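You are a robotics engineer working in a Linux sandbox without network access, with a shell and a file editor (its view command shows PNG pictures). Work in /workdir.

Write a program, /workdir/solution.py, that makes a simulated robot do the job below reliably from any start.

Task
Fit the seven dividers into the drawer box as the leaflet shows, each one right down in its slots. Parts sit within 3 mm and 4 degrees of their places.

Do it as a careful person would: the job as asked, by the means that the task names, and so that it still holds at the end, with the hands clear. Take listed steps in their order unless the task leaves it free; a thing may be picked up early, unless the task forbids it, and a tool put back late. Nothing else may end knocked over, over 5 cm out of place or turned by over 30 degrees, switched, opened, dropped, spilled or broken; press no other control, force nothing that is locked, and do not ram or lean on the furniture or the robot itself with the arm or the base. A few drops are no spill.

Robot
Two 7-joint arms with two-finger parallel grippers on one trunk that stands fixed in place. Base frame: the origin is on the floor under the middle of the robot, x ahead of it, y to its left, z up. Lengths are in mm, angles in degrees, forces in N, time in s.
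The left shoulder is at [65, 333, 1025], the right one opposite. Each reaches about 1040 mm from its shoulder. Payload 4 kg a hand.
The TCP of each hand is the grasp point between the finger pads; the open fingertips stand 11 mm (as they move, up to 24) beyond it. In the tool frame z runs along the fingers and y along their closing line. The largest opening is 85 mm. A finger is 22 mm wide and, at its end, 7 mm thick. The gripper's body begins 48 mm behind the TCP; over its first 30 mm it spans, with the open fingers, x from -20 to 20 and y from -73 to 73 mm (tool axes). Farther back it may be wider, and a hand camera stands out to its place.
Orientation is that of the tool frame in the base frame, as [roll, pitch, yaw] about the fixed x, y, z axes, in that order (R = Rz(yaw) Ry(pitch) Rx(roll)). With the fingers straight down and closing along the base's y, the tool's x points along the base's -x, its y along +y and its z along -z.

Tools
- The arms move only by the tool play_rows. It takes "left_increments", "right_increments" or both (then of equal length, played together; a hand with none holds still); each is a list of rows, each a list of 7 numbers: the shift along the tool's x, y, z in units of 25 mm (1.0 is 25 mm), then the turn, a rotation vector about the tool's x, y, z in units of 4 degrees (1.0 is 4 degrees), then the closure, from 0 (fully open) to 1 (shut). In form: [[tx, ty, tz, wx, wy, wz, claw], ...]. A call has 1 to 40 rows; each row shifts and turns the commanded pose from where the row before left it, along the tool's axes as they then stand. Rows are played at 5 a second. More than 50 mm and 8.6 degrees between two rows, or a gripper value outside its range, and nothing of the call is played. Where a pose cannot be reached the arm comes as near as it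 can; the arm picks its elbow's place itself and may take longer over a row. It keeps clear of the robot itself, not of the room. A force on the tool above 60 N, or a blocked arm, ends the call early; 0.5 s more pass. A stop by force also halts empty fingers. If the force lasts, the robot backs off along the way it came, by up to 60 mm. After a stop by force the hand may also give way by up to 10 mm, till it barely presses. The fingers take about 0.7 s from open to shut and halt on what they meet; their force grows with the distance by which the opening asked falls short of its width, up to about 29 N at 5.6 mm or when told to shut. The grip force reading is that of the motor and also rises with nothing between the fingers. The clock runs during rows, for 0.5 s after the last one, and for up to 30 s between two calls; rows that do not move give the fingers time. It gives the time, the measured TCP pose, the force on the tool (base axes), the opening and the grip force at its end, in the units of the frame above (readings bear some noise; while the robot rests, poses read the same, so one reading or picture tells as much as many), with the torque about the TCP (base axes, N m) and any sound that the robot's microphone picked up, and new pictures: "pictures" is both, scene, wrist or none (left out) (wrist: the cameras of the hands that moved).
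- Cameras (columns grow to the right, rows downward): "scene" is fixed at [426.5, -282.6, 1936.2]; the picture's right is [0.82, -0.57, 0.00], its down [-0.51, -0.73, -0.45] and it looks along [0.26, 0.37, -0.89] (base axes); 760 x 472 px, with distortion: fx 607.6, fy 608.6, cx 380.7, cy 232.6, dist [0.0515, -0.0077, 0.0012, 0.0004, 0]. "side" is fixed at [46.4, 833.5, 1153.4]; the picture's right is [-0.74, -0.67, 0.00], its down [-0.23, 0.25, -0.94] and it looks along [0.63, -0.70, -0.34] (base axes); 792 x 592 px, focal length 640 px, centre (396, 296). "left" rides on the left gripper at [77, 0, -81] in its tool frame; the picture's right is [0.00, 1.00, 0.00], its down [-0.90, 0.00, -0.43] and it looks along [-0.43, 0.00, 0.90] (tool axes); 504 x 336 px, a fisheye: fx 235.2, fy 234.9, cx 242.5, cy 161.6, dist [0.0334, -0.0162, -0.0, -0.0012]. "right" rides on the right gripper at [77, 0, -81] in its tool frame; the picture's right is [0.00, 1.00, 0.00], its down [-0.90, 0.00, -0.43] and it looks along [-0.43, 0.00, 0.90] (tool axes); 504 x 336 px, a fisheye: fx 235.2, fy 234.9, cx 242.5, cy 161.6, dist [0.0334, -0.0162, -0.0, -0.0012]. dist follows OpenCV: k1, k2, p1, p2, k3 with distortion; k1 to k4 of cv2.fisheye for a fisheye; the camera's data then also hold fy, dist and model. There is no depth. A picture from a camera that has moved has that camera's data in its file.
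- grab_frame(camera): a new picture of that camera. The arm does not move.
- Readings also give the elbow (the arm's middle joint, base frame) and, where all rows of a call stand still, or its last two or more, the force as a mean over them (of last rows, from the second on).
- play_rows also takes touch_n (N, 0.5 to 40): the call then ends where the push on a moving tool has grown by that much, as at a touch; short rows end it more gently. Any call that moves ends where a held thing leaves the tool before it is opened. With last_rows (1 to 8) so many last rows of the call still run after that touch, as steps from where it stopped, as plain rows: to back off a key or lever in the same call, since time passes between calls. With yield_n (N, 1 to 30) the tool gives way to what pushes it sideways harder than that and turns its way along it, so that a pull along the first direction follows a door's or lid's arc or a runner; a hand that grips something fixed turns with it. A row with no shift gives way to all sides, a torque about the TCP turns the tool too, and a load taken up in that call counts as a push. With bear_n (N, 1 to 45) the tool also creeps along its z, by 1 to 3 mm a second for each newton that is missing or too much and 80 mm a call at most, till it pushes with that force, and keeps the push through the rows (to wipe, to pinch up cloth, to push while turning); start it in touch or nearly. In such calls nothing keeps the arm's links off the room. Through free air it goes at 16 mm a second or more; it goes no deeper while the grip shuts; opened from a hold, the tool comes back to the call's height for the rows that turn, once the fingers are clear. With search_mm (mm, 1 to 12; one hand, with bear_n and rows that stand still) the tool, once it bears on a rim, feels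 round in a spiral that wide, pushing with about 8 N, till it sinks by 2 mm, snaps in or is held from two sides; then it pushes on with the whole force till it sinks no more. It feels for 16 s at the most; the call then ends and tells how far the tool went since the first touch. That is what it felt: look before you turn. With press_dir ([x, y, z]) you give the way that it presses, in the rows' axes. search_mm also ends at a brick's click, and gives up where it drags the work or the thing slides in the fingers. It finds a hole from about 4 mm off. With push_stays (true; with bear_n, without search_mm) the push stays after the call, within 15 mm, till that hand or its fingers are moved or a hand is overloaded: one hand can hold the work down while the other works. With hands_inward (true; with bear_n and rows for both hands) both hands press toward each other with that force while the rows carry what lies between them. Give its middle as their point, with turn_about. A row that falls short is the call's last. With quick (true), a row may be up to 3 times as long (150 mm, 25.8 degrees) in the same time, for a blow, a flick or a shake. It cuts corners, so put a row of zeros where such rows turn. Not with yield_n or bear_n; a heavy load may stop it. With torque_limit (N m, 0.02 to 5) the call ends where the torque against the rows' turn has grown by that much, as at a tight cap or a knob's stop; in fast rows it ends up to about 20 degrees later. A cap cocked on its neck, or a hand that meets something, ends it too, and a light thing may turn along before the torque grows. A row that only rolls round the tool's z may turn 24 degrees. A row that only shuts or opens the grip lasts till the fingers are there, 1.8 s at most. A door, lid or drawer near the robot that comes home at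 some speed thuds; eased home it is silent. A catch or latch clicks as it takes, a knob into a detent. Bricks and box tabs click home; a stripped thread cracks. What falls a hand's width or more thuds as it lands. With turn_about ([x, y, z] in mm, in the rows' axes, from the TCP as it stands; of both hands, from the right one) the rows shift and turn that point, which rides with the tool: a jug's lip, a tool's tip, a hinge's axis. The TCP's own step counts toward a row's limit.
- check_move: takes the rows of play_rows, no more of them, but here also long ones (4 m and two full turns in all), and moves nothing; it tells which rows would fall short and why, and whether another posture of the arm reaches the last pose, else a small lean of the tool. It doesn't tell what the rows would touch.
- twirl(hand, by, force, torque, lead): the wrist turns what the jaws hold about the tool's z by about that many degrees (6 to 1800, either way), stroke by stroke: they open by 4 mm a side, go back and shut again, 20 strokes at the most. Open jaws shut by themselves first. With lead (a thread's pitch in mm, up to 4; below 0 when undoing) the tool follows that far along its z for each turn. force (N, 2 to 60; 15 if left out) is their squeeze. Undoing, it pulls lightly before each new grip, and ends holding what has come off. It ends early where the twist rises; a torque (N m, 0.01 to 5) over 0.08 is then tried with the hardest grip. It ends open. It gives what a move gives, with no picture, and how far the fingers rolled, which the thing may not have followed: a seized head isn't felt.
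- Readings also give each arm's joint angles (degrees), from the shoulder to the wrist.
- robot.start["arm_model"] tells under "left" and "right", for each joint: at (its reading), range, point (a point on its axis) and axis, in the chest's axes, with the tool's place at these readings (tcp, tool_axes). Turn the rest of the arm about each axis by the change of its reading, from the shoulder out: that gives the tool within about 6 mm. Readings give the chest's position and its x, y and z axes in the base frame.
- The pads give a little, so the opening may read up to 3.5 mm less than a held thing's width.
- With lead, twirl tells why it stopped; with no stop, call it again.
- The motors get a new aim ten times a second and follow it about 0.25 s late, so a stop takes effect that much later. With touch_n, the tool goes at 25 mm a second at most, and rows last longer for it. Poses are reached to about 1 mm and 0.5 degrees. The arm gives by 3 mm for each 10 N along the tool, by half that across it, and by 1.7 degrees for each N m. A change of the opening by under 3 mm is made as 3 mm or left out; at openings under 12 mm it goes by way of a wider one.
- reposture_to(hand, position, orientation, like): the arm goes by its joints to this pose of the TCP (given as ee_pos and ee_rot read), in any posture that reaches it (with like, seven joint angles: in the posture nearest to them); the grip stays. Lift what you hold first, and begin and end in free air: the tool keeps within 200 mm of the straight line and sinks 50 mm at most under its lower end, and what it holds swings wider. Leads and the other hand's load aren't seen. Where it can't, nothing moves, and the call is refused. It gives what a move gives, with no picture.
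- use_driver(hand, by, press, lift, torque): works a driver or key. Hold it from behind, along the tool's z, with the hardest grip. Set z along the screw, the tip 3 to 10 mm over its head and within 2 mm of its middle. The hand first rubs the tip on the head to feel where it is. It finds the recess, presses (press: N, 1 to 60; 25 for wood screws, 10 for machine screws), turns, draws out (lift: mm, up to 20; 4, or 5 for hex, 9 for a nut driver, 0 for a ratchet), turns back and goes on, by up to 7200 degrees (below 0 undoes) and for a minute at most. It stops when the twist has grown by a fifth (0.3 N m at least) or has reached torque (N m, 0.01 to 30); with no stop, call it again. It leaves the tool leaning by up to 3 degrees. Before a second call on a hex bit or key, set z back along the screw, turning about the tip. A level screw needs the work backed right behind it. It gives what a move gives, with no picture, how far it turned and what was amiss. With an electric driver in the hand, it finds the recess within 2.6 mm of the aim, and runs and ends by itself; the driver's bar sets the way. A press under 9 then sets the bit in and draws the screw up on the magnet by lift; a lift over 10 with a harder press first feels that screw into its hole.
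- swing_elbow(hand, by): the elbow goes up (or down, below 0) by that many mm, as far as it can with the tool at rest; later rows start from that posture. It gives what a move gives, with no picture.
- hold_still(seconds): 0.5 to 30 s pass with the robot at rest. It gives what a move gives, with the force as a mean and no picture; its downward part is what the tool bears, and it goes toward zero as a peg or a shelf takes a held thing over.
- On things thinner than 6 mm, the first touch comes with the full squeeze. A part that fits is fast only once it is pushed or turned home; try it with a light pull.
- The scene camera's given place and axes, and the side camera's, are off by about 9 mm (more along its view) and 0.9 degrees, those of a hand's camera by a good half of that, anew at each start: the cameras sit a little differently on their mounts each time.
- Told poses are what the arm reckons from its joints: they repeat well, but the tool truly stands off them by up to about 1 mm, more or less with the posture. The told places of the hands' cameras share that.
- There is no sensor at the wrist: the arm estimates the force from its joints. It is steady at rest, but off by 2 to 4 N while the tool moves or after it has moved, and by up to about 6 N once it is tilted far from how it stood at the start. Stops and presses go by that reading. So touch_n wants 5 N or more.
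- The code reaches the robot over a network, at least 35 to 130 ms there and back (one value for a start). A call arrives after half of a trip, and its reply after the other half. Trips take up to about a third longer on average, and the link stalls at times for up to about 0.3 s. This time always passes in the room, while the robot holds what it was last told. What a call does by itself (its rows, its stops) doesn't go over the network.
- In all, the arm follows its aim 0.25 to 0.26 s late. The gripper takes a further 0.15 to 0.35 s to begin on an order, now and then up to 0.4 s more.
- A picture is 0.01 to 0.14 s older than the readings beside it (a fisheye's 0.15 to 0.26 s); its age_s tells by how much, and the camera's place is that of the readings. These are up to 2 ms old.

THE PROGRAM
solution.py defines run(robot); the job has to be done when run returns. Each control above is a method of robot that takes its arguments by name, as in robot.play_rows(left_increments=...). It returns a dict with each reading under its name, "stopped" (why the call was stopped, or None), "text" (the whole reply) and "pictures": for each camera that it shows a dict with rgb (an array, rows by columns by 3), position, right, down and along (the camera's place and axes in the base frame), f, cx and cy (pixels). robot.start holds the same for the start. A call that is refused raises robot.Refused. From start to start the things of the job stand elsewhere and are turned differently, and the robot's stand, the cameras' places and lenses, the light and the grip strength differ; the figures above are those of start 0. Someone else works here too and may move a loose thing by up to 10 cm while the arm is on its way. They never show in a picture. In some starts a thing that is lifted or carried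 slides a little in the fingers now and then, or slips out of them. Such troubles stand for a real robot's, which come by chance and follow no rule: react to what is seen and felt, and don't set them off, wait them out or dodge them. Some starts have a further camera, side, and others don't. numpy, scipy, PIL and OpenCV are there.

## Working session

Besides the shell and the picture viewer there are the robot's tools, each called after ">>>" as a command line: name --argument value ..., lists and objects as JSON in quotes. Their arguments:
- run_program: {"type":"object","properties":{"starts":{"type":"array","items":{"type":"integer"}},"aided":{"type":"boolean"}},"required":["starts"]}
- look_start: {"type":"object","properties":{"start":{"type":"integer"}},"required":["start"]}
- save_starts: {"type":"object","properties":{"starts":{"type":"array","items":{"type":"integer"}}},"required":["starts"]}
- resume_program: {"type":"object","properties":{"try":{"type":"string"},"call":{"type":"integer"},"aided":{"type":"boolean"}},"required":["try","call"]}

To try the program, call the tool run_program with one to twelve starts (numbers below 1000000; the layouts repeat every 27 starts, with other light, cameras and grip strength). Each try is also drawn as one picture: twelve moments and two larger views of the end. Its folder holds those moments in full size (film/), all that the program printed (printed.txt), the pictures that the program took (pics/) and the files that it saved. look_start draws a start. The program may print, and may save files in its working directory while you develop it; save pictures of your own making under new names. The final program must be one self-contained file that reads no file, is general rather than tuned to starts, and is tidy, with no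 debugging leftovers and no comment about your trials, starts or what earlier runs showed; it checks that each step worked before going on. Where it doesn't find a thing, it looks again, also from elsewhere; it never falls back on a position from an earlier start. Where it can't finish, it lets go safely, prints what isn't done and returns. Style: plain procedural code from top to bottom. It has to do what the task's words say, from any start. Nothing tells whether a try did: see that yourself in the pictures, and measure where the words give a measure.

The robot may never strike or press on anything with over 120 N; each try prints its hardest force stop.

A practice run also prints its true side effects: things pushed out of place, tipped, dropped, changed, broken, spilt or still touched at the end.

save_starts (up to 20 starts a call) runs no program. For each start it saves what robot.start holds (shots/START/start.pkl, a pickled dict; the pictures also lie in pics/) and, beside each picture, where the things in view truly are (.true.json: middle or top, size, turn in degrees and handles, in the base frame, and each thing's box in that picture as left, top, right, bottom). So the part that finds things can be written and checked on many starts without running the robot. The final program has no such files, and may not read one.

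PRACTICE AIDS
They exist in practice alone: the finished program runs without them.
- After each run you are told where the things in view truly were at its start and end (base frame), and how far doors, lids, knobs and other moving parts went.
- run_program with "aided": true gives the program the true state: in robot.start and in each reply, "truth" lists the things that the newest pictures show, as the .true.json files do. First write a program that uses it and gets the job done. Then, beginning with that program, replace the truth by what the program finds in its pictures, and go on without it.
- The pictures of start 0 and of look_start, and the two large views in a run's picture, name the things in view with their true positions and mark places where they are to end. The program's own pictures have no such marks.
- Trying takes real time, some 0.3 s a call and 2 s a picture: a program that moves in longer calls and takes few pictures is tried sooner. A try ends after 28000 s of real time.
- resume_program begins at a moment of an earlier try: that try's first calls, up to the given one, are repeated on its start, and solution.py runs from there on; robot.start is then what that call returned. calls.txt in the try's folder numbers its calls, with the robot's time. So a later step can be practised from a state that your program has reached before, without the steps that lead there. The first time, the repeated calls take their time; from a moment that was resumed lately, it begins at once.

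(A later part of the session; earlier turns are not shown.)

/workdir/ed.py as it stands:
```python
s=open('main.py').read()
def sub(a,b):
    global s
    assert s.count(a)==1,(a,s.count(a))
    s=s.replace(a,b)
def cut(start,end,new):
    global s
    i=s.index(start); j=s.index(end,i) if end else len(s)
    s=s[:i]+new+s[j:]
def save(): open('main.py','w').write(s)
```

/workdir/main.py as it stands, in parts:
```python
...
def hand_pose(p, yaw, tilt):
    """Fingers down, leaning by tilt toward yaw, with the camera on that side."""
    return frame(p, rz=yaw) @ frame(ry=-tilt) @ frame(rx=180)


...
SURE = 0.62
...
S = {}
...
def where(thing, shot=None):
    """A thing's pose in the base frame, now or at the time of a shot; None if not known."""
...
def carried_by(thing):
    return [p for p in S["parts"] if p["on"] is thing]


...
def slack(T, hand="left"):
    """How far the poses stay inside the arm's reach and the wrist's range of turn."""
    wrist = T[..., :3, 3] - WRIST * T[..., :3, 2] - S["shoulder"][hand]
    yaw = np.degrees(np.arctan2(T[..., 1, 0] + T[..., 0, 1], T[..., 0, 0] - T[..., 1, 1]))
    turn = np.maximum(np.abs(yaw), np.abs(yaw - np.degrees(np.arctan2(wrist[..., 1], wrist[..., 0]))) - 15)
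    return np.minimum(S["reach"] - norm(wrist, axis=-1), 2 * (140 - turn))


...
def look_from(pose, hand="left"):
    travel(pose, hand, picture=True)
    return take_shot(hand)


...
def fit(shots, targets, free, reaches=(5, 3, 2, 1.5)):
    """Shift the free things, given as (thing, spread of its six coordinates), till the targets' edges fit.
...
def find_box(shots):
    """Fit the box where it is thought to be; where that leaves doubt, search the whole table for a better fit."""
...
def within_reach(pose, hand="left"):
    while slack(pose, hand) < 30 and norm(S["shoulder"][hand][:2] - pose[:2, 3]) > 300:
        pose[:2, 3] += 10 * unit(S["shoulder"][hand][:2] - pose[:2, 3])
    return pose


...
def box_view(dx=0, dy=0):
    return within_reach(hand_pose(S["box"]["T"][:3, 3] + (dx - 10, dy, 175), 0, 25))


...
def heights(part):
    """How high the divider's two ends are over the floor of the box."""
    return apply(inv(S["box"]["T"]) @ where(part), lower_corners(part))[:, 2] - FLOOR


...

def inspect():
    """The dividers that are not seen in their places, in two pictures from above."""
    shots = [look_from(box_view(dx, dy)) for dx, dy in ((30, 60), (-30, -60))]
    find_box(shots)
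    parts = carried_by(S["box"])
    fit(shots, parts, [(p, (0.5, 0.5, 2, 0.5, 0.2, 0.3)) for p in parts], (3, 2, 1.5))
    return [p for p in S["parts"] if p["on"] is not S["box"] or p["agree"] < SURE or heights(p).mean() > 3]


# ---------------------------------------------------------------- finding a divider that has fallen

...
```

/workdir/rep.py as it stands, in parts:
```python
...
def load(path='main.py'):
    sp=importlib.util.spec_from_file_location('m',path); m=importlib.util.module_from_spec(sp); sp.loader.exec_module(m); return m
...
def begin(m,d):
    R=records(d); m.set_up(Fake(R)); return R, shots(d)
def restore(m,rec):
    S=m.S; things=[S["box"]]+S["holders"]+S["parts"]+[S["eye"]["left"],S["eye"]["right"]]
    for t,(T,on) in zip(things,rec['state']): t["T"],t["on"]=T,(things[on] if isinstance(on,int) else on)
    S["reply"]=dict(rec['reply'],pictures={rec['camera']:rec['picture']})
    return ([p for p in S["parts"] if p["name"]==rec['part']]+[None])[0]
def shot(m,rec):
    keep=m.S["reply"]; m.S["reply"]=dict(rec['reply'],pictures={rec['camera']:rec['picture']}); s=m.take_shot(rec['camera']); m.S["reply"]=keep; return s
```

>>> run_program --starts '[312,313,314,315,316,317,318,319,320,321,322,323]'

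```text
start 312: the program ran to its end; ended at 563 s after 254 calls; force stops 0; side effects: none; picture: runs/025_start312/film.png
truly, at the start (base frame, mm): drawer box middle [738.0, 245.0, 760.0], turned -81.0 degrees; dark long divider middle [724.0, 531.0, 755.0], turned -5.0 degrees; light long divider middle [728.0, 573.0, 755.0], turned -5.0 degrees; cross divider middle [719.0, -25.0, 755.0], turned 9.0 degrees; cross divider middle [731.0, -108.0, 755.0], turned 9.0 degrees; bridge divider middle [731.0, 614.0, 755.0], turned -5.0 degrees; dark short divider middle [738.0, -149.0, 755.0], turned 9.0 degrees; light short divider middle [725.0, -66.0, 755.0], turned 9.0 degrees
truly, at the end (base frame, mm): drawer box middle [738.0, 245.0, 760.0], turned -81.0 degrees; dark long divider middle [691.0, 259.0, 749.0], turned -81.0 degrees; light long divider middle [765.0, 271.0, 749.0], turned -81.0 degrees; cross divider middle [724.0, 340.0, 750.0], turned 9.0 degrees; cross divider middle [742.0, 221.0, 750.0], turned 9.0 degrees; bridge divider middle [711.0, 379.0, 750.0], turned 9.0 degrees; dark short divider middle [679.0, 156.0, 749.0], turned 9.0 degrees; light short divider middle [797.0, 291.0, 749.0], turned 8.0 degrees; narrow divider holder middle [728.0, 573.0, 733.0], turned -95.0 degrees
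All seven dividers are down in their slots.

start 313: the program ran to its end; ended at 688 s after 293 calls; force stops 0; side effects: none; picture: runs/025_start313/film.png
truly, at the start (base frame, mm): drawer box middle [734.0, 208.0, 760.0], turned -167.0 degrees; dark long divider middle [718.0, 502.0, 755.0], turned -11.0 degrees; light long divider middle [726.0, 544.0, 755.0], turned -11.0 degrees; cross divider middle [723.0, -29.0, 755.0], turned -8.0 degrees; cross divider middle [712.0, -112.0, 755.0], turned -8.0 degrees; bridge divider middle [734.0, 585.0, 755.0], turned -11.0 degrees; dark short divider middle [706.0, -154.0, 755.0], turned -8.0 degrees; light short divider middle [718.0, -70.0, 755.0], turned -8.0 degrees
truly, at the end (base frame, mm): drawer box middle [657.0, 233.0, 760.0], turned -113.0 degrees; dark long divider middle [624.0, 269.0, 749.0], turned -113.0 degrees; light long divider middle [693.0, 240.0, 749.0], turned -113.0 degrees; cross divider middle [694.0, 321.0, 750.0], turned -23.0 degrees; cross divider middle [647.0, 210.0, 749.0], turned -23.0 degrees; bridge divider middle [703.0, 361.0, 749.0], turned -23.0 degrees; dark short divider middle [560.0, 188.0, 749.0], turned -23.0 degrees; light short divider middle [731.0, 241.0, 749.0], turned -23.0 degrees; narrow divider holder middle [726.0, 544.0, 733.0], turned -101.0 degrees
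All seven dividers are down in their slots.

start 314: the program ran to its end; ended at 660 s after 280 calls; force stops 0; side effects: none; picture: runs/025_start314/film.png
truly, at the start (base frame, mm): drawer box middle [729.0, 219.0, 760.0], turned 0.0 degrees; dark long divider middle [722.0, 555.0, 755.0], turned -14.0 degrees; light long divider middle [732.0, 596.0, 755.0], turned -14.0 degrees; cross divider middle [717.0, 34.0, 755.0], turned -12.0 degrees; cross divider middle [699.0, -49.0, 755.0], turned -12.0 degrees; bridge divider middle [742.0, 637.0, 755.0], turned -14.0 degrees; dark short divider middle [691.0, -90.0, 755.0], turned -12.0 degrees; light short divider middle [708.0, -7.0, 755.0], turned -12.0 degrees; narrow divider holder middle [732.0, 596.0, 733.0], turned -104.0 degrees
truly, at the end (base frame, mm): drawer box middle [700.0, 268.0, 760.0], turned -24.0 degrees; dark long divider middle [662.0, 236.0, 749.0], turned -24.0 degrees; light long divider middle [693.0, 304.0, 749.0], turned -24.0 degrees; cross divider middle [612.0, 307.0, 749.0], turned 66.0 degrees; cross divider middle [722.0, 258.0, 749.0], turned 66.0 degrees; bridge divider middle [572.0, 316.0, 749.0], turned 66.0 degrees; dark short divider middle [742.0, 170.0, 749.0], turned 67.0 degrees; light short divider middle [693.0, 341.0, 749.0], turned 67.0 degrees; narrow divider holder middle [732.0, 596.0, 733.0], turned -104.0 degrees
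All seven dividers are down in their slots.

start 315: the program ran to its end; ended at 549 s after 249 calls; force stops 0; side effects: none; picture: runs/025_start315/film.png
truly, at the start (base frame, mm): drawer box middle [716.0, 229.0, 760.0], turned -89.0 degrees; dark long divider middle [745.0, 494.0, 755.0], turned -4.0 degrees; light long divider middle [748.0, 536.0, 755.0], turned -4.0 degrees; cross divider middle [751.0, -15.0, 755.0], turned -18.0 degrees; cross divider middle [725.0, -95.0, 755.0], turned -18.0 degrees; bridge divider middle [751.0, 578.0, 755.0], turned -4.0 degrees; dark short divider middle [712.0, -135.0, 755.0], turned -18.0 degrees; light short divider middle [738.0, -55.0, 755.0], turned -18.0 degrees; wide divider holder middle [732.0, -75.0, 733.0], turned -108.0 degrees
truly, at the end (base frame, mm): drawer box middle [716.0, 229.0, 760.0], turned -89.0 degrees; dark long divider middle [671.0, 250.0, 749.0], turned -89.0 degrees; light long divider middle [746.0, 251.0, 749.0], turned -89.0 degrees; cross divider middle [715.0, 325.0, 749.0], turned 1.0 degrees; cross divider middle [717.0, 205.0, 749.0], turned 1.0 degrees; bridge divider middle [708.0, 365.0, 749.0], turned 1.0 degrees; dark short divider middle [646.0, 150.0, 749.0], turned 1.0 degrees; light short divider middle [781.0, 266.0, 749.0], turned 1.0 degrees; narrow divider holder middle [748.0, 536.0, 733.0], turned -94.0 degrees
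All seven dividers are down in their slots.

start 316: the program ran to its end; ended at 598 s after 266 calls; force stops 0; side effects: none; picture: runs/025_start316/film.png
truly, at the start (base frame, mm): drawer box middle [714.0, 195.0, 760.0], turned 179.0 degrees; dark long divider middle [712.0, 499.0, 755.0], turned -1.0 degrees; light long divider middle [713.0, 541.0, 755.0], turned -1.0 degrees; cross divider middle [704.0, -1.0, 755.0], turned 18.0 degrees; cross divider middle [731.0, -81.0, 755.0], turned 18.0 degrees; bridge divider middle [714.0, 583.0, 755.0], turned -1.0 degrees; dark short divider middle [744.0, -121.0, 755.0], turned 18.0 degrees; light short divider middle [718.0, -41.0, 755.0], turned 18.0 degrees; wide divider holder middle [724.0, -61.0, 733.0], turned -72.0 degrees
truly, at the end (base frame, mm): drawer box middle [672.0, 252.0, 760.0], turned -97.0 degrees; dark long divider middle [630.0, 279.0, 749.0], turned -97.0 degrees; light long divider middle [705.0, 269.0, 749.0], turned -97.0 degrees; cross divider middle [684.0, 347.0, 749.0], turned -7.0 degrees; cross divider middle [669.0, 228.0, 749.0], turned -7.0 degrees; bridge divider middle [682.0, 388.0, 749.0], turned -7.0 degrees; dark short divider middle [591.0, 183.0, 749.0], turned -7.0 degrees; light short divider middle [741.0, 280.0, 749.0], turned -7.0 degrees; narrow divider holder middle [713.0, 541.0, 733.0], turned -91.0 degrees
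Not done: dark short divider

start 317: the program ran to its end; ended at 633 s after 277 calls; force stops 0; side effects: none; picture: runs/025_start317/film.png
truly, at the start (base frame, mm): drawer box middle [780.0, 225.0, 760.0], turned 161.0 degrees; dark long divider middle [738.0, 495.0, 755.0], turned -9.0 degrees; light long divider middle [744.0, 536.0, 755.0], turned -9.0 degrees; cross divider middle [748.0, -35.0, 755.0], turned 1.0 degrees; cross divider middle [749.0, -119.0, 755.0], turned 1.0 degrees; bridge divider middle [751.0, 578.0, 755.0], turned -9.0 degrees; dark short divider middle [749.0, -161.0, 755.0], turned 1.0 degrees; light short divider middle [748.0, -77.0, 755.0], turned 1.0 degrees; narrow divider holder middle [744.0, 536.0, 733.0], turned -99.0 degrees
truly, at the end (base frame, mm): drawer box middle [660.0, 210.0, 760.0], turned -113.0 degrees; dark long divider middle [628.0, 246.0, 749.0], turned -113.0 degrees; light long divider middle [697.0, 217.0, 749.0], turned -113.0 degrees; cross divider middle [699.0, 297.0, 749.0], turned -23.0 degrees; cross divider middle [651.0, 187.0, 750.0], turned -23.0 degrees; bridge divider middle [708.0, 337.0, 750.0], turned -23.0 degrees; dark short divider middle [563.0, 165.0, 749.0], turned -23.0 degrees; light short divider middle [735.0, 217.0, 749.0], turned -24.0 degrees; narrow divider holder middle [744.0, 536.0, 733.0], turned -99.0 degrees
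All seven dividers are down in their slots.

start 318: the program ran to its end; ended at 744 s after 336 calls; force stops 0; side effects: none; picture: runs/025_start318/film.png
truly, at the start (base frame, mm): drawer box middle [768.0, 242.0, 760.0], turned -101.0 degrees; dark long divider middle [739.0, 525.0, 755.0], turned 12.0 degrees; light long divider middle [730.0, 566.0, 755.0], turned 12.0 degrees; cross divider middle [699.0, -35.0, 755.0], turned -21.0 degrees; cross divider middle [669.0, -113.0, 755.0], turned -21.0 degrees; bridge divider middle [721.0, 607.0, 755.0], turned 12.0 degrees; dark short divider middle [654.0, -152.0, 755.0], turned -21.0 degrees; light short divider middle [684.0, -74.0, 755.0], turned -21.0 degrees; narrow divider holder middle [730.0, 566.0, 733.0], turned -78.0 degrees; wide divider holder middle [676.0, -93.0, 733.0], turned -111.0 degrees
truly, at the end (base frame, mm): drawer box middle [725.0, 237.0, 760.0], turned -82.0 degrees; dark long divider middle [678.0, 252.0, 749.0], turned -82.0 degrees; light long divider middle [752.0, 262.0, 749.0], turned -82.0 degrees; cross divider middle [712.0, 332.0, 750.0], turned 8.0 degrees; cross divider middle [728.0, 213.0, 749.0], turned 8.0 degrees; bridge divider middle [700.0, 371.0, 749.0], turned 8.0 degrees; dark short divider middle [665.0, 150.0, 749.0], turned 8.0 degrees; light short divider middle [785.0, 281.0, 749.0], turned 8.0 degrees; narrow divider holder middle [731.0, 565.0, 733.0], turned -77.0 degrees
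All seven dividers are down in their slots.

start 319: the program ran to its end; ended at 552 s after 246 calls; force stops 0; side effects: none; picture: runs/025_start319/film.png
truly, at the start (base frame, mm): drawer box middle [699.0, 262.0, 760.0], turned -87.0 degrees; dark long divider middle [720.0, 506.0, 755.0], turned -12.0 degrees; light long divider middle [729.0, 547.0, 755.0], turned -12.0 degrees; cross divider middle [706.0, -21.0, 755.0], turned -8.0 degrees; cross divider middle [694.0, -104.0, 755.0], turned -8.0 degrees; bridge divider middle [738.0, 588.0, 755.0], turned -12.0 degrees; dark short divider middle [688.0, -146.0, 755.0], turned -8.0 degrees; light short divider middle [700.0, -63.0, 755.0], turned -8.0 degrees
truly, at the end (base frame, mm): drawer box middle [699.0, 262.0, 760.0], turned -87.0 degrees; dark long divider middle [654.0, 280.0, 749.0], turned -87.0 degrees; light long divider middle [729.0, 284.0, 749.0], turned -87.0 degrees; cross divider middle [694.0, 357.0, 749.0], turned 3.0 degrees; cross divider middle [701.0, 237.0, 749.0], turned 3.0 degrees; bridge divider middle [684.0, 397.0, 750.0], turned 3.0 degrees; dark short divider middle [633.0, 178.0, 749.0], turned 3.0 degrees; light short divider middle [763.0, 301.0, 749.0], turned 4.0 degrees; narrow divider holder middle [729.0, 547.0, 733.0], turned -102.0 degrees
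All seven dividers are down in their slots.

start 320: the program ran to its end; ended at 788 s after 311 calls; force stops 0; side effects: none; picture: runs/025_start320/film.png
truly, at the start (base frame, mm): drawer box middle [698.0, 226.0, 760.0], turned -98.0 degrees; dark long divider middle [718.0, 518.0, 755.0], turned 1.0 degrees; light long divider middle [718.0, 560.0, 755.0], turned 1.0 degrees; cross divider middle [743.0, -19.0, 755.0], turned -1.0 degrees; cross divider middle [742.0, -103.0, 755.0], turned -1.0 degrees; bridge divider middle [717.0, 602.0, 755.0], turned 1.0 degrees; dark short divider middle [741.0, -145.0, 755.0], turned -1.0 degrees; light short divider middle [742.0, -61.0, 755.0], turned -1.0 degrees
truly, at the end (base frame, mm): drawer box middle [698.0, 226.0, 760.0], turned -98.0 degrees; dark long divider middle [656.0, 253.0, 749.0], turned -98.0 degrees; light long divider middle [731.0, 243.0, 749.0], turned -98.0 degrees; cross divider middle [711.0, 321.0, 749.0], turned -8.0 degrees; cross divider middle [695.0, 202.0, 749.0], turned -8.0 degrees; bridge divider middle [709.0, 362.0, 749.0], turned -8.0 degrees; dark short divider middle [615.0, 157.0, 749.0], turned -8.0 degrees; light short divider middle [767.0, 253.0, 749.0], turned -8.0 degrees; narrow divider holder middle [718.0, 560.0, 733.0], turned -89.0 degrees
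All seven dividers are down in their slots.

start 321: the program ran to its end; ended at 537 s after 248 calls; force stops 0; side effects: none; picture: runs/025_start321/film.png
truly, at the start (base frame, mm): drawer box middle [742.0, 259.0, 760.0], turned -82.0 degrees; dark long divider middle [739.0, 518.0, 755.0], turned 5.0 degrees; light long divider middle [735.0, 560.0, 755.0], turned 5.0 degrees; cross divider middle [693.0, 0.0, 755.0], turned 1.0 degrees; cross divider middle [694.0, -84.0, 755.0], turned 1.0 degrees; bridge divider middle [731.0, 602.0, 755.0], turned 5.0 degrees; dark short divider middle [695.0, -126.0, 755.0], turned 1.0 degrees; light short divider middle [694.0, -42.0, 755.0], turned 1.0 degrees; wide divider holder middle [694.0, -63.0, 733.0], turned -89.0 degrees
truly, at the end (base frame, mm): drawer box middle [742.0, 258.0, 760.0], turned -82.0 degrees; dark long divider middle [694.0, 273.0, 749.0], turned -82.0 degrees; light long divider middle [768.0, 283.0, 749.0], turned -82.0 degrees; cross divider middle [728.0, 353.0, 749.0], turned 8.0 degrees; cross divider middle [745.0, 234.0, 749.0], turned 8.0 degrees; bridge divider middle [715.0, 392.0, 749.0], turned 8.0 degrees; dark short divider middle [681.0, 170.0, 749.0], turned 8.0 degrees; light short divider middle [800.0, 303.0, 749.0], turned 8.0 degrees; narrow divider holder middle [735.0, 559.0, 733.0], turned -85.0 degrees
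All seven dividers are down in their slots.

start 322: the program ran to its end; ended at 632 s after 276 calls; force stops 0; side effects: none; picture: runs/025_start322/film.png
truly, at the start (base frame, mm): drawer box middle [678.0, 234.0, 760.0], turned 90.0 degrees; dark long divider middle [740.0, 532.0, 755.0], turned -10.0 degrees; light long divider middle [748.0, 574.0, 755.0], turned -10.0 degrees; cross divider middle [684.0, -10.0, 755.0], turned -9.0 degrees; cross divider middle [672.0, -93.0, 755.0], turned -9.0 degrees; bridge divider middle [755.0, 615.0, 755.0], turned -10.0 degrees; dark short divider middle [665.0, -134.0, 755.0], turned -9.0 degrees; light short divider middle [678.0, -51.0, 755.0], turned -9.0 degrees; narrow divider holder middle [748.0, 574.0, 733.0], turned -100.0 degrees
truly, at the end (base frame, mm): drawer box middle [658.0, 254.0, 760.0], turned -111.0 degrees; dark long divider middle [623.0, 289.0, 749.0], turned -111.0 degrees; light long divider middle [694.0, 262.0, 749.0], turned -111.0 degrees; cross divider middle [692.0, 343.0, 749.0], turned -21.0 degrees; cross divider middle [649.0, 231.0, 749.0], turned -21.0 degrees; bridge divider middle [700.0, 383.0, 749.0], turned -21.0 degrees; dark short divider middle [562.0, 206.0, 749.0], turned -21.0 degrees; light short divider middle [731.0, 264.0, 749.0], turned -21.0 degrees; narrow divider holder middle [748.0, 574.0, 733.0], turned -100.0 degrees
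All seven dividers are down in their slots.

start 323: the program ran to its end; ended at 588 s after 261 calls; force stops 0; side effects: none; picture: runs/025_start323/film.png
truly, at the start (base frame, mm): drawer box middle [764.0, 230.0, 760.0], turned -176.0 degrees; dark long divider middle [725.0, 516.0, 755.0], turned 0.0 degrees; light long divider middle [726.0, 558.0, 755.0], turned 0.0 degrees; cross divider middle [656.0, 2.0, 755.0], turned -2.0 degrees; cross divider middle [654.0, -82.0, 755.0], turned -2.0 degrees; bridge divider middle [726.0, 600.0, 755.0], turned 0.0 degrees; dark short divider middle [652.0, -124.0, 755.0], turned -2.0 degrees; light short divider middle [655.0, -40.0, 755.0], turned -2.0 degrees; narrow divider holder middle [726.0, 558.0, 733.0], turned -90.0 degrees; wide divider holder middle [654.0, -61.0, 733.0], turned -92.0 degrees
truly, at the end (base frame, mm): drawer box middle [681.0, 238.0, 760.0], turned -102.0 degrees; dark long divider middle [642.0, 268.0, 749.0], turned -102.0 degrees; light long divider middle [715.0, 252.0, 749.0], turned -102.0 degrees; cross divider middle [701.0, 332.0, 749.0], turned -12.0 degrees; cross divider middle [676.0, 215.0, 749.0], turned -12.0 degrees; bridge divider middle [702.0, 373.0, 750.0], turned -12.0 degrees; dark short divider middle [595.0, 176.0, 749.0], turned -12.0 degrees; light short divider middle [752.0, 260.0, 749.0], turned -12.0 degrees; narrow divider holder middle [726.0, 557.0, 733.0], turned -90.0 degrees
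All seven dividers are down in their slots.
```

```bash
cd /workdir && md5sum solution.py main.py && ls runs/025_start316 && ls runs/025_start316/pics | tail -8 && tail -14 runs/025_start316/calls.txt | cut -c1-200 && cat runs/025_start316/printed.txt && ls runs/025_start316/film | tail -6
cat > t22.py <<'EOF'
import numpy as np
# box, dark long, light long, cross(-75), cross(45), bridge, dark short, light short: x y z turn
R={312:"738 245 760 -81;691 259 749 -81;765 271 749 -81;724 340 750 9;742 221 750 9;711 379 750 9;679 156 749 9;797 291 749 8",
313:"657 233 760 -113;624 269 749 -113;693 240 749 -113;694 321 750 -23;647 210 749 -23;703 361 749 -23;560 188 749 -23;731 241 749 -23",
314:"700 268 760 -24;662 236 749 -24;693 304 749 -24;612 307 749 66;722 258 749 66;572 316 749 66;742 170 749 67;693 341 749 67",
315:"716 229 760 -89;671 250 749 -89;746 251 749 -89;715 325 749 1;717 205 749 1;708 365 749 1;646 150 749 1;781 266 749 1",
316:"672 252 760 -97;630 279 749 -97;705 269 749 -97;684 347 749 -7;669 228 749 -7;682 388 749 -7;591 183 749 -7;741 280 749 -7",
317:"660 210 760 -113;628 246 749 -113;697 217 749 -113;699 297 749 -23;651 187 750 -23;708 337 750 -23;563 165 749 -23;735 217 749 -24",
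318:"725 237 760 -82;678 252 749 -82;752 262 749 -82;712 332 750 8;728 213 749 8;700 371 749 8;665 150 749 8;785 281 749 8",
319:"699 262 760 -87;654 280 749 -87;729 284 749 -87;694 357 749 3;701 237 749 3;684 397 750 3;633 178 749 3;763 301 749 4",
320:"698 226 760 -98;656 253 749 -98;731 243 749 -98;711 321 749 -8;695 202 749 -8;709 362 749 -8;615 157 749 -8;767 253 749 -8",
321:"742 258 760 -82;694 273 749 -82;768 283 749 -82;728 353 749 8;745 234 749 8;715 392 749 8;681 170 749 8;800 303 749 8",
322:"658 254 760 -111;623 289 749 -111;694 262 749 -111;692 343 749 -21;649 231 749 -21;700 383 749 -21;562 206 749 -21;731 264 749 -21",
323:"681 238 760 -102;642 268 749 -102;715 252 749 -102;701 332 749 -12;676 215 749 -12;702 373 750 -12;595 176 749 -12;752 260 749 -12"}
seats=np.array([(0,-45,0),(0,30,0),(-75,0,90),(45,0,90),(-115,-7.5,90),(100,-72.5,90),(-15,65,90)])
for k,t in R.items():
    a=np.array([r.split() for r in t.split(';')],float); h=np.radians(a[0,3]); M=np.array([[np.cos(h),-np.sin(h)],[np.sin(h),np.cos(h)]])
    e=np.c_[(a[1:,:2]-a[0,:2])@M+(21,0)-seats[:,:2],a[1:,2]-749.5]
    print(k,'worst mm %.1f'%np.linalg.norm(e,axis=1).max(),'worst deg',np.abs((a[1:,3]-a[0,3]-seats[:,2]+180)%360-180).max(),'dark short',e[5].round(1))
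EOF
python3 t22.py
```

```text
2eb351cda20ba5a30542249a25d687de  solution.py
2eb351cda20ba5a30542249a25d687de  main.py
calls.txt
film
film.png
pics
printed.txt
solution.py
298_left.json
298_left.png
299_right.json
299_right.png
305_left.json
305_left.png
307_left.json
307_left.png
253 573.2 s play_rows
254 573.2 s grab_frame
255 573.3 s grab_frame
256 576.5 s reposture_to
257 579.0 s reposture_to
258 581.5 s reposture_to
259 582.3 s play_rows
260 584.8 s play_rows
261 586.0 s play_rows
262 587.7 s play_rows
263 588.9 s play_rows
264 593.7 s reposture_to
265 596.8 s reposture_to
266 597.5 s play_rows
Not done: dark short divider
06_194s.png
07_243s.png
08_310s.png
09_411s.png
10_508s.png
11_598s.png
312 worst mm 1.9 worst deg 1.0 dark short [-0.3  0.3 -0.5]
313 worst mm 1.2 worst deg 0.0 dark short [ 0.3  0.8 -0.5]
314 worst mm 1.3 worst deg 1.0 dark short [-0.8  0.1 -0.5]
315 worst mm 1.9 worst deg 0.0 dark short [-1.2  1.1 -0.5]
316 worst mm 1.0 worst deg 0.0 dark short [-0.6  0.5 -0.5]
317 worst mm 2.1 worst deg 1.0 dark short [ 0.3  0.8 -0.5]
318 worst mm 1.6 worst deg 0.0 dark short [-1.2  1.  -0.5]
319 worst mm 2.7 worst deg 1.0 dark short [ 1.4  2.2 -0.5]
320 worst mm 1.0 worst deg 0.0 dark short [ 0.9 -0.1 -0.5]
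321 worst mm 1.5 worst deg 0.0 dark short [-0.3 -0.2 -0.5]
322 worst mm 1.1 worst deg 0.0 dark short [ 0.2  0.1 -0.5]
323 worst mm 1.4 worst deg 0.0 dark short [-0.5  1.3 -0.5]
```

View /workdir/runs/025_start316/film.png

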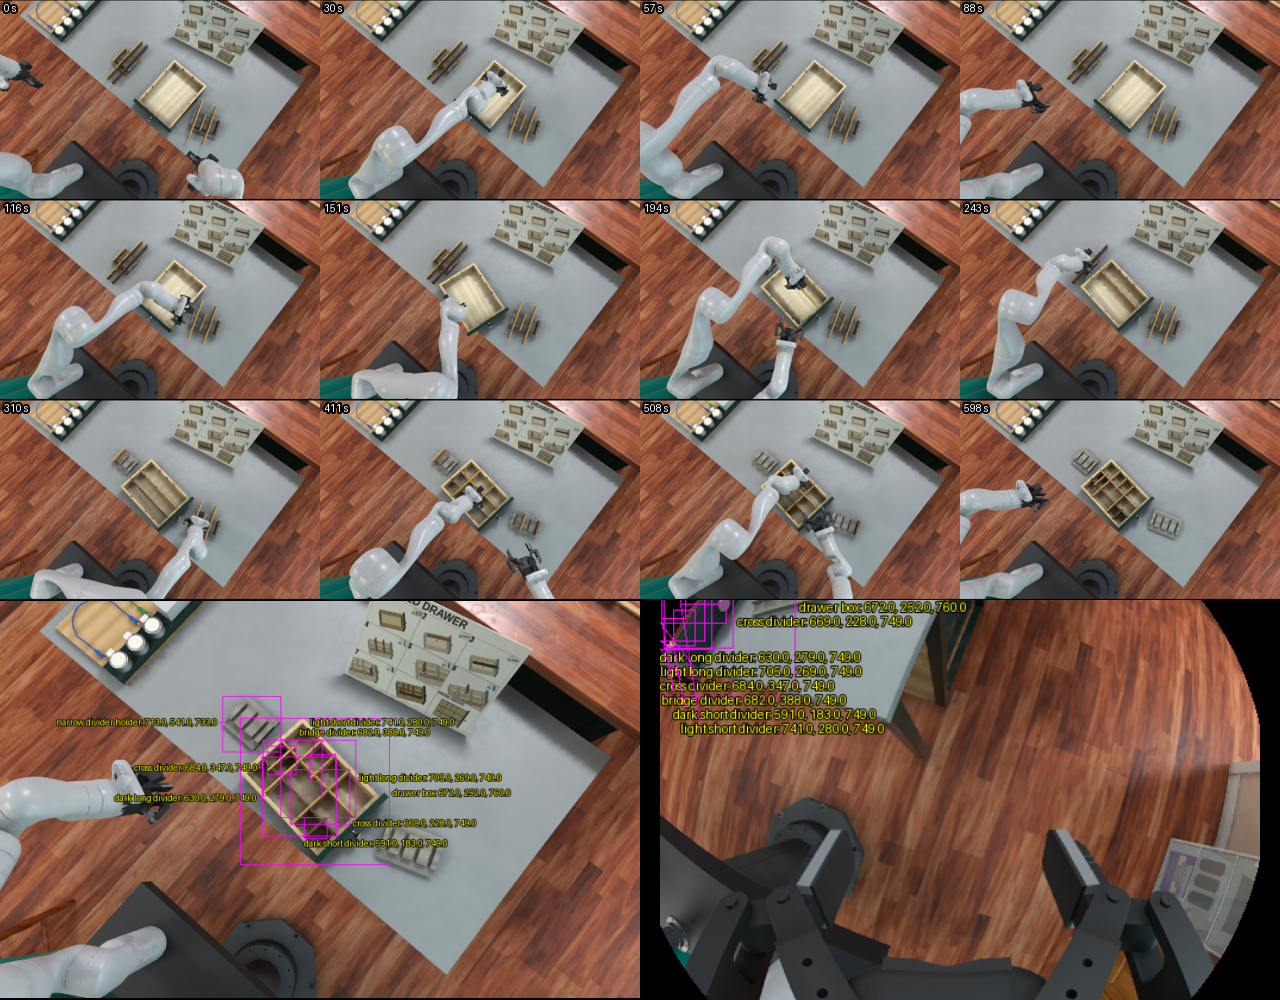

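```bash
cd /workdir && python3 - <<'EOF'
import cv2,numpy as np
a=[cv2.resize(cv2.imread('runs/025_start316/pics/%s_left.png'%n),None,fx=1.6,fy=1.6,interpolation=cv2.INTER_CUBIC) for n in (305,307)]
cv2.imwrite('pics/insp316.png',np.hstack(a))
EOF
cat runs/025_start316/pics/305_left.json; echo; grep -h "inspect" runs/0{19,20,22,23,24}_start*/log.txt | awk '{print $NF}' | sort -t/ -k2 | head -12 | tr '\n' ' '; echo;  grep -h "inspect" runs/0{19,20,22,23,24}_start*/log.txt | awk '{print $NF}' | sort -g | tail -8 | tr '\n' ' '; cat rep.py | head -40
```

```text
{"position": [730.1, 332.4, 1003.1], "right": [0.0008, -1.0, -0.0032], "down": [-0.9999, -0.0009, 0.0103], "along": [-0.0103, 0.0032, -0.9999], "f": 235.2, "cx": 242.5, "cy": 161.6, "fy": 234.9, "dist": [0.0334, -0.0162, -0.0, -0.0012], "model": "fisheye", "age_s": 0.163}
-0.3/0.44 0.1/0.75 0.2/0.75 0.6/0.79 0.3/0.81 0.2/0.82 -0.1/0.86 -0.1/0.86 0.3/0.87 -0.1/0.89 0.3/0.90 -0.3/0.91 
1.0/0.97 1.1/0.97 1.4/0.97 1.4/1.00 1.5/0.94 1.5/0.97 1.5/1.00 1.6/0.98 """offline replay of a recorded run: rep.replay(rundir, stop_fit=N) -> module with state at that time"""
import pickle, cv2, numpy as np, importlib.util, os, sys
def records(d):
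    out=[]
    with open(d+'/replies.pkl','rb') as f:
        while True:
            try: n,k,r=pickle.load(f)
            except EOFError: return out
            for p in r['pictures'].values(): p['rgb']=cv2.imdecode(p['rgb'],1)
            out.append((n,k,r))
class Stop(Exception): pass
class Fake:
    class Refused(Exception): pass
    def __init__(s,recs): s.recs=recs; s.i=0; s.start=recs[0][2]
    def __getattr__(s,name):
        def call(**k):
            s.i+=1
            if s.i>=len(s.recs) or s.recs[s.i][0]!=name: raise Stop((s.i,name))
            return s.recs[s.i][2]
        return call
def load(path='main.py'):
    sp=importlib.util.spec_from_file_location('m',path); m=importlib.util.module_from_spec(sp); sp.loader.exec_module(m); return m
def shots(d):
    out=[]
    with open(d+'/shots.pkl','rb') as f:
        while True:
            try: r=pickle.load(f)
            except EOFError: return out
            r['picture']['rgb']=cv2.imdecode(r['picture']['rgb'],1); out.append(r)
def begin(m,d):
    R=records(d); m.set_up(Fake(R)); return R, shots(d)
def restore(m,rec):
    S=m.S; things=[S["box"]]+S["holders"]+S["parts"]+[S["eye"]["left"],S["eye"]["right"]]
    for t,(T,on) in zip(things,rec['state']): t["T"],t["on"]=T,(things[on] if isinstance(on,int) else on)
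    S["reply"]=dict(rec['reply'],pictures={rec['camera']:rec['picture']})
    return ([p for p in S["parts"] if p["name"]==rec['part']]+[None])[0]
def shot(m,rec):
    keep=m.S["reply"]; m.S["reply"]=dict(rec['reply'],pictures={rec['camera']:rec['picture']}); s=m.take_shot(rec['camera']); m.S["reply"]=keep; return s
```

View /workdir/pics/insp316.png

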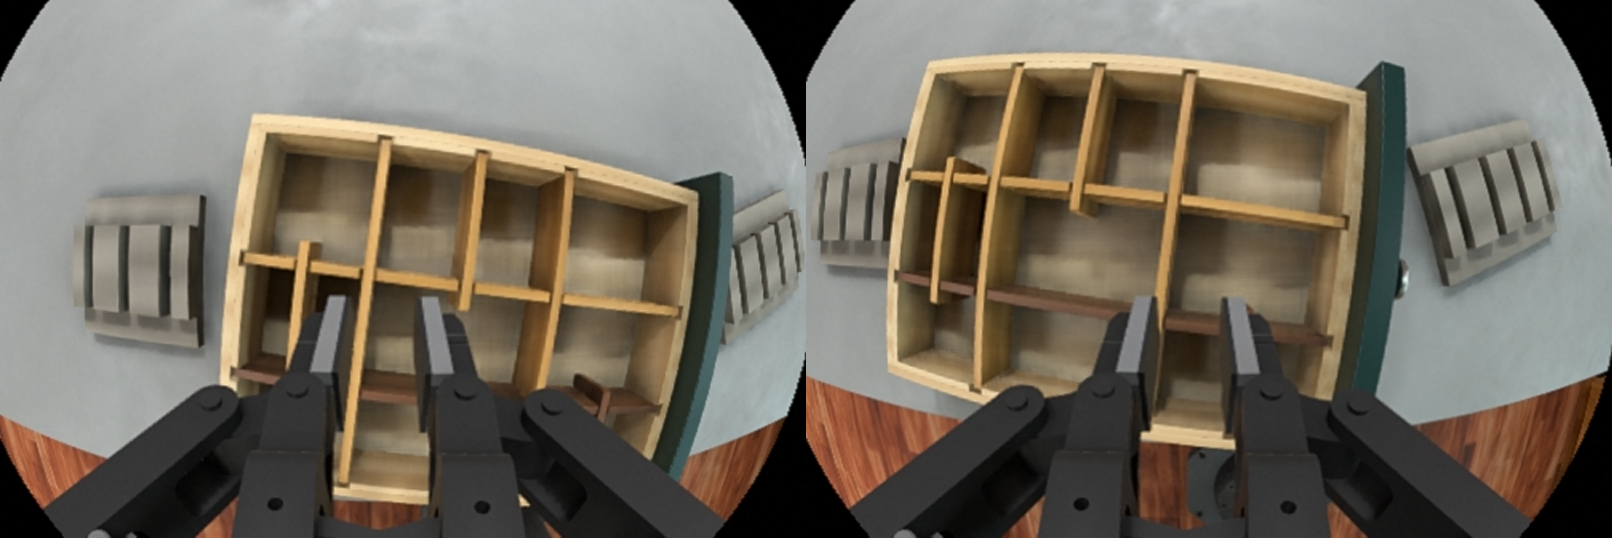

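```bash
cd /workdir && cat > e6.py <<'EOF'
from ed import *
cut('def inspect():','# ---------------------------------------------------------------- finding a divider that has fallen','''def in_place(part, shots):
    part["T"] = part["seat"]
    fit(shots, [S["box"], part], [(part, (0.5, 0.5, 2, 0.5, 0.2, 0.3))], (3, 2, 1.5))
    return part["agree"] > SURE and heights(part).mean() < 3


def inspect():
    """The dividers that are not seen in their places from above; one in doubt gets another picture, clear of the fingers."""
    shots = [look_from(box_view(dx, dy)) for dx, dy in ((0, 60), (-100, -60))]
    find_box(shots)
    missing = [part for part in S["parts"] if part["on"] is not S["box"]]
    for part in carried_by(S["box"]):
        if not in_place(part, shots):
            shots.append(look_from(within_reach(hand_pose(where(part)[:3, 3] + (-130, 30, 145), 0, 25))))
            if not in_place(part, shots):
                missing.append(part)
    return missing


''')
save()
EOF
python3 e6.py && cat > t23.py <<'EOF'
# offline: the new per-divider check on recorded closing pictures; also with the model lifted, where it must say no
import rep,glob,numpy as np
m=rep.load()
for d in sorted(glob.glob('runs/024_start*'))[::3]:
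    R,Sh=rep.begin(m,d); recs=[r for r in Sh if 'inspect' in r['stack']]
    rep.restore(m,recs[-1]); shots=[rep.shot(m,r) for r in recs]; m.find_box(shots)
    print(d[-3:],[(bool(m.in_place(p,shots)),round(float(p['agree']),2),round(float(m.heights(p).mean()),1)) for p in m.S['parts']])
    B=m.S['box']['T']; print('   slack of views',[int(m.slack(m.box_view(*a))) for a in ((0,60),(-100,-60))],[m.within_reach(m.hand_pose(m.where(p)[:3,3]+(-130,30,145),0,25))[:3,3].round().tolist() for p in m.S['parts'][-1:]])
EOF
python3 t23.py && cp main.py solution.py && cp main.py v/main_026.py && md5sum solution.py
```

```text
200 [(True, 0.91, 0.5), (True, 0.98, 0.3), (True, 0.97, 0.2), (True, 0.87, 0.0), (True, 1.0, 0.2), (True, 0.85, 0.3), (True, 0.88, 0.4)]
   slack of views [213, 277] [[490.0, 210.0, 895.0]]
203 [(True, 0.85, -0.1), (True, 0.97, 0.4), (True, 0.99, -0.4), (True, 1.0, -0.3), (True, 0.99, -0.4), (True, 0.98, -0.5), (True, 0.96, 0.4)]
   slack of views [187, 272] [[505.0, 237.0, 894.0]]
206 [(True, 0.94, 1.5), (True, 0.97, 0.5), (True, 0.99, -0.2), (True, 1.0, 0.3), (True, 0.98, 0.8), (True, 0.98, 0.2), (True, 0.98, 0.9)]
   slack of views [229, 276] [[617.0, 199.0, 896.0]]
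209 [(True, 0.92, 0.4), (True, 0.93, 0.2), (True, 0.99, -0.0), (True, 1.0, -0.6), (True, 0.97, 0.3), (True, 0.98, -1.1), (True, 0.74, 0.2)]
   slack of views [203, 268] [[506.0, 167.0, 896.0]]
04d691c1c35bfb9eabd68cb11b47c374  solution.py
```

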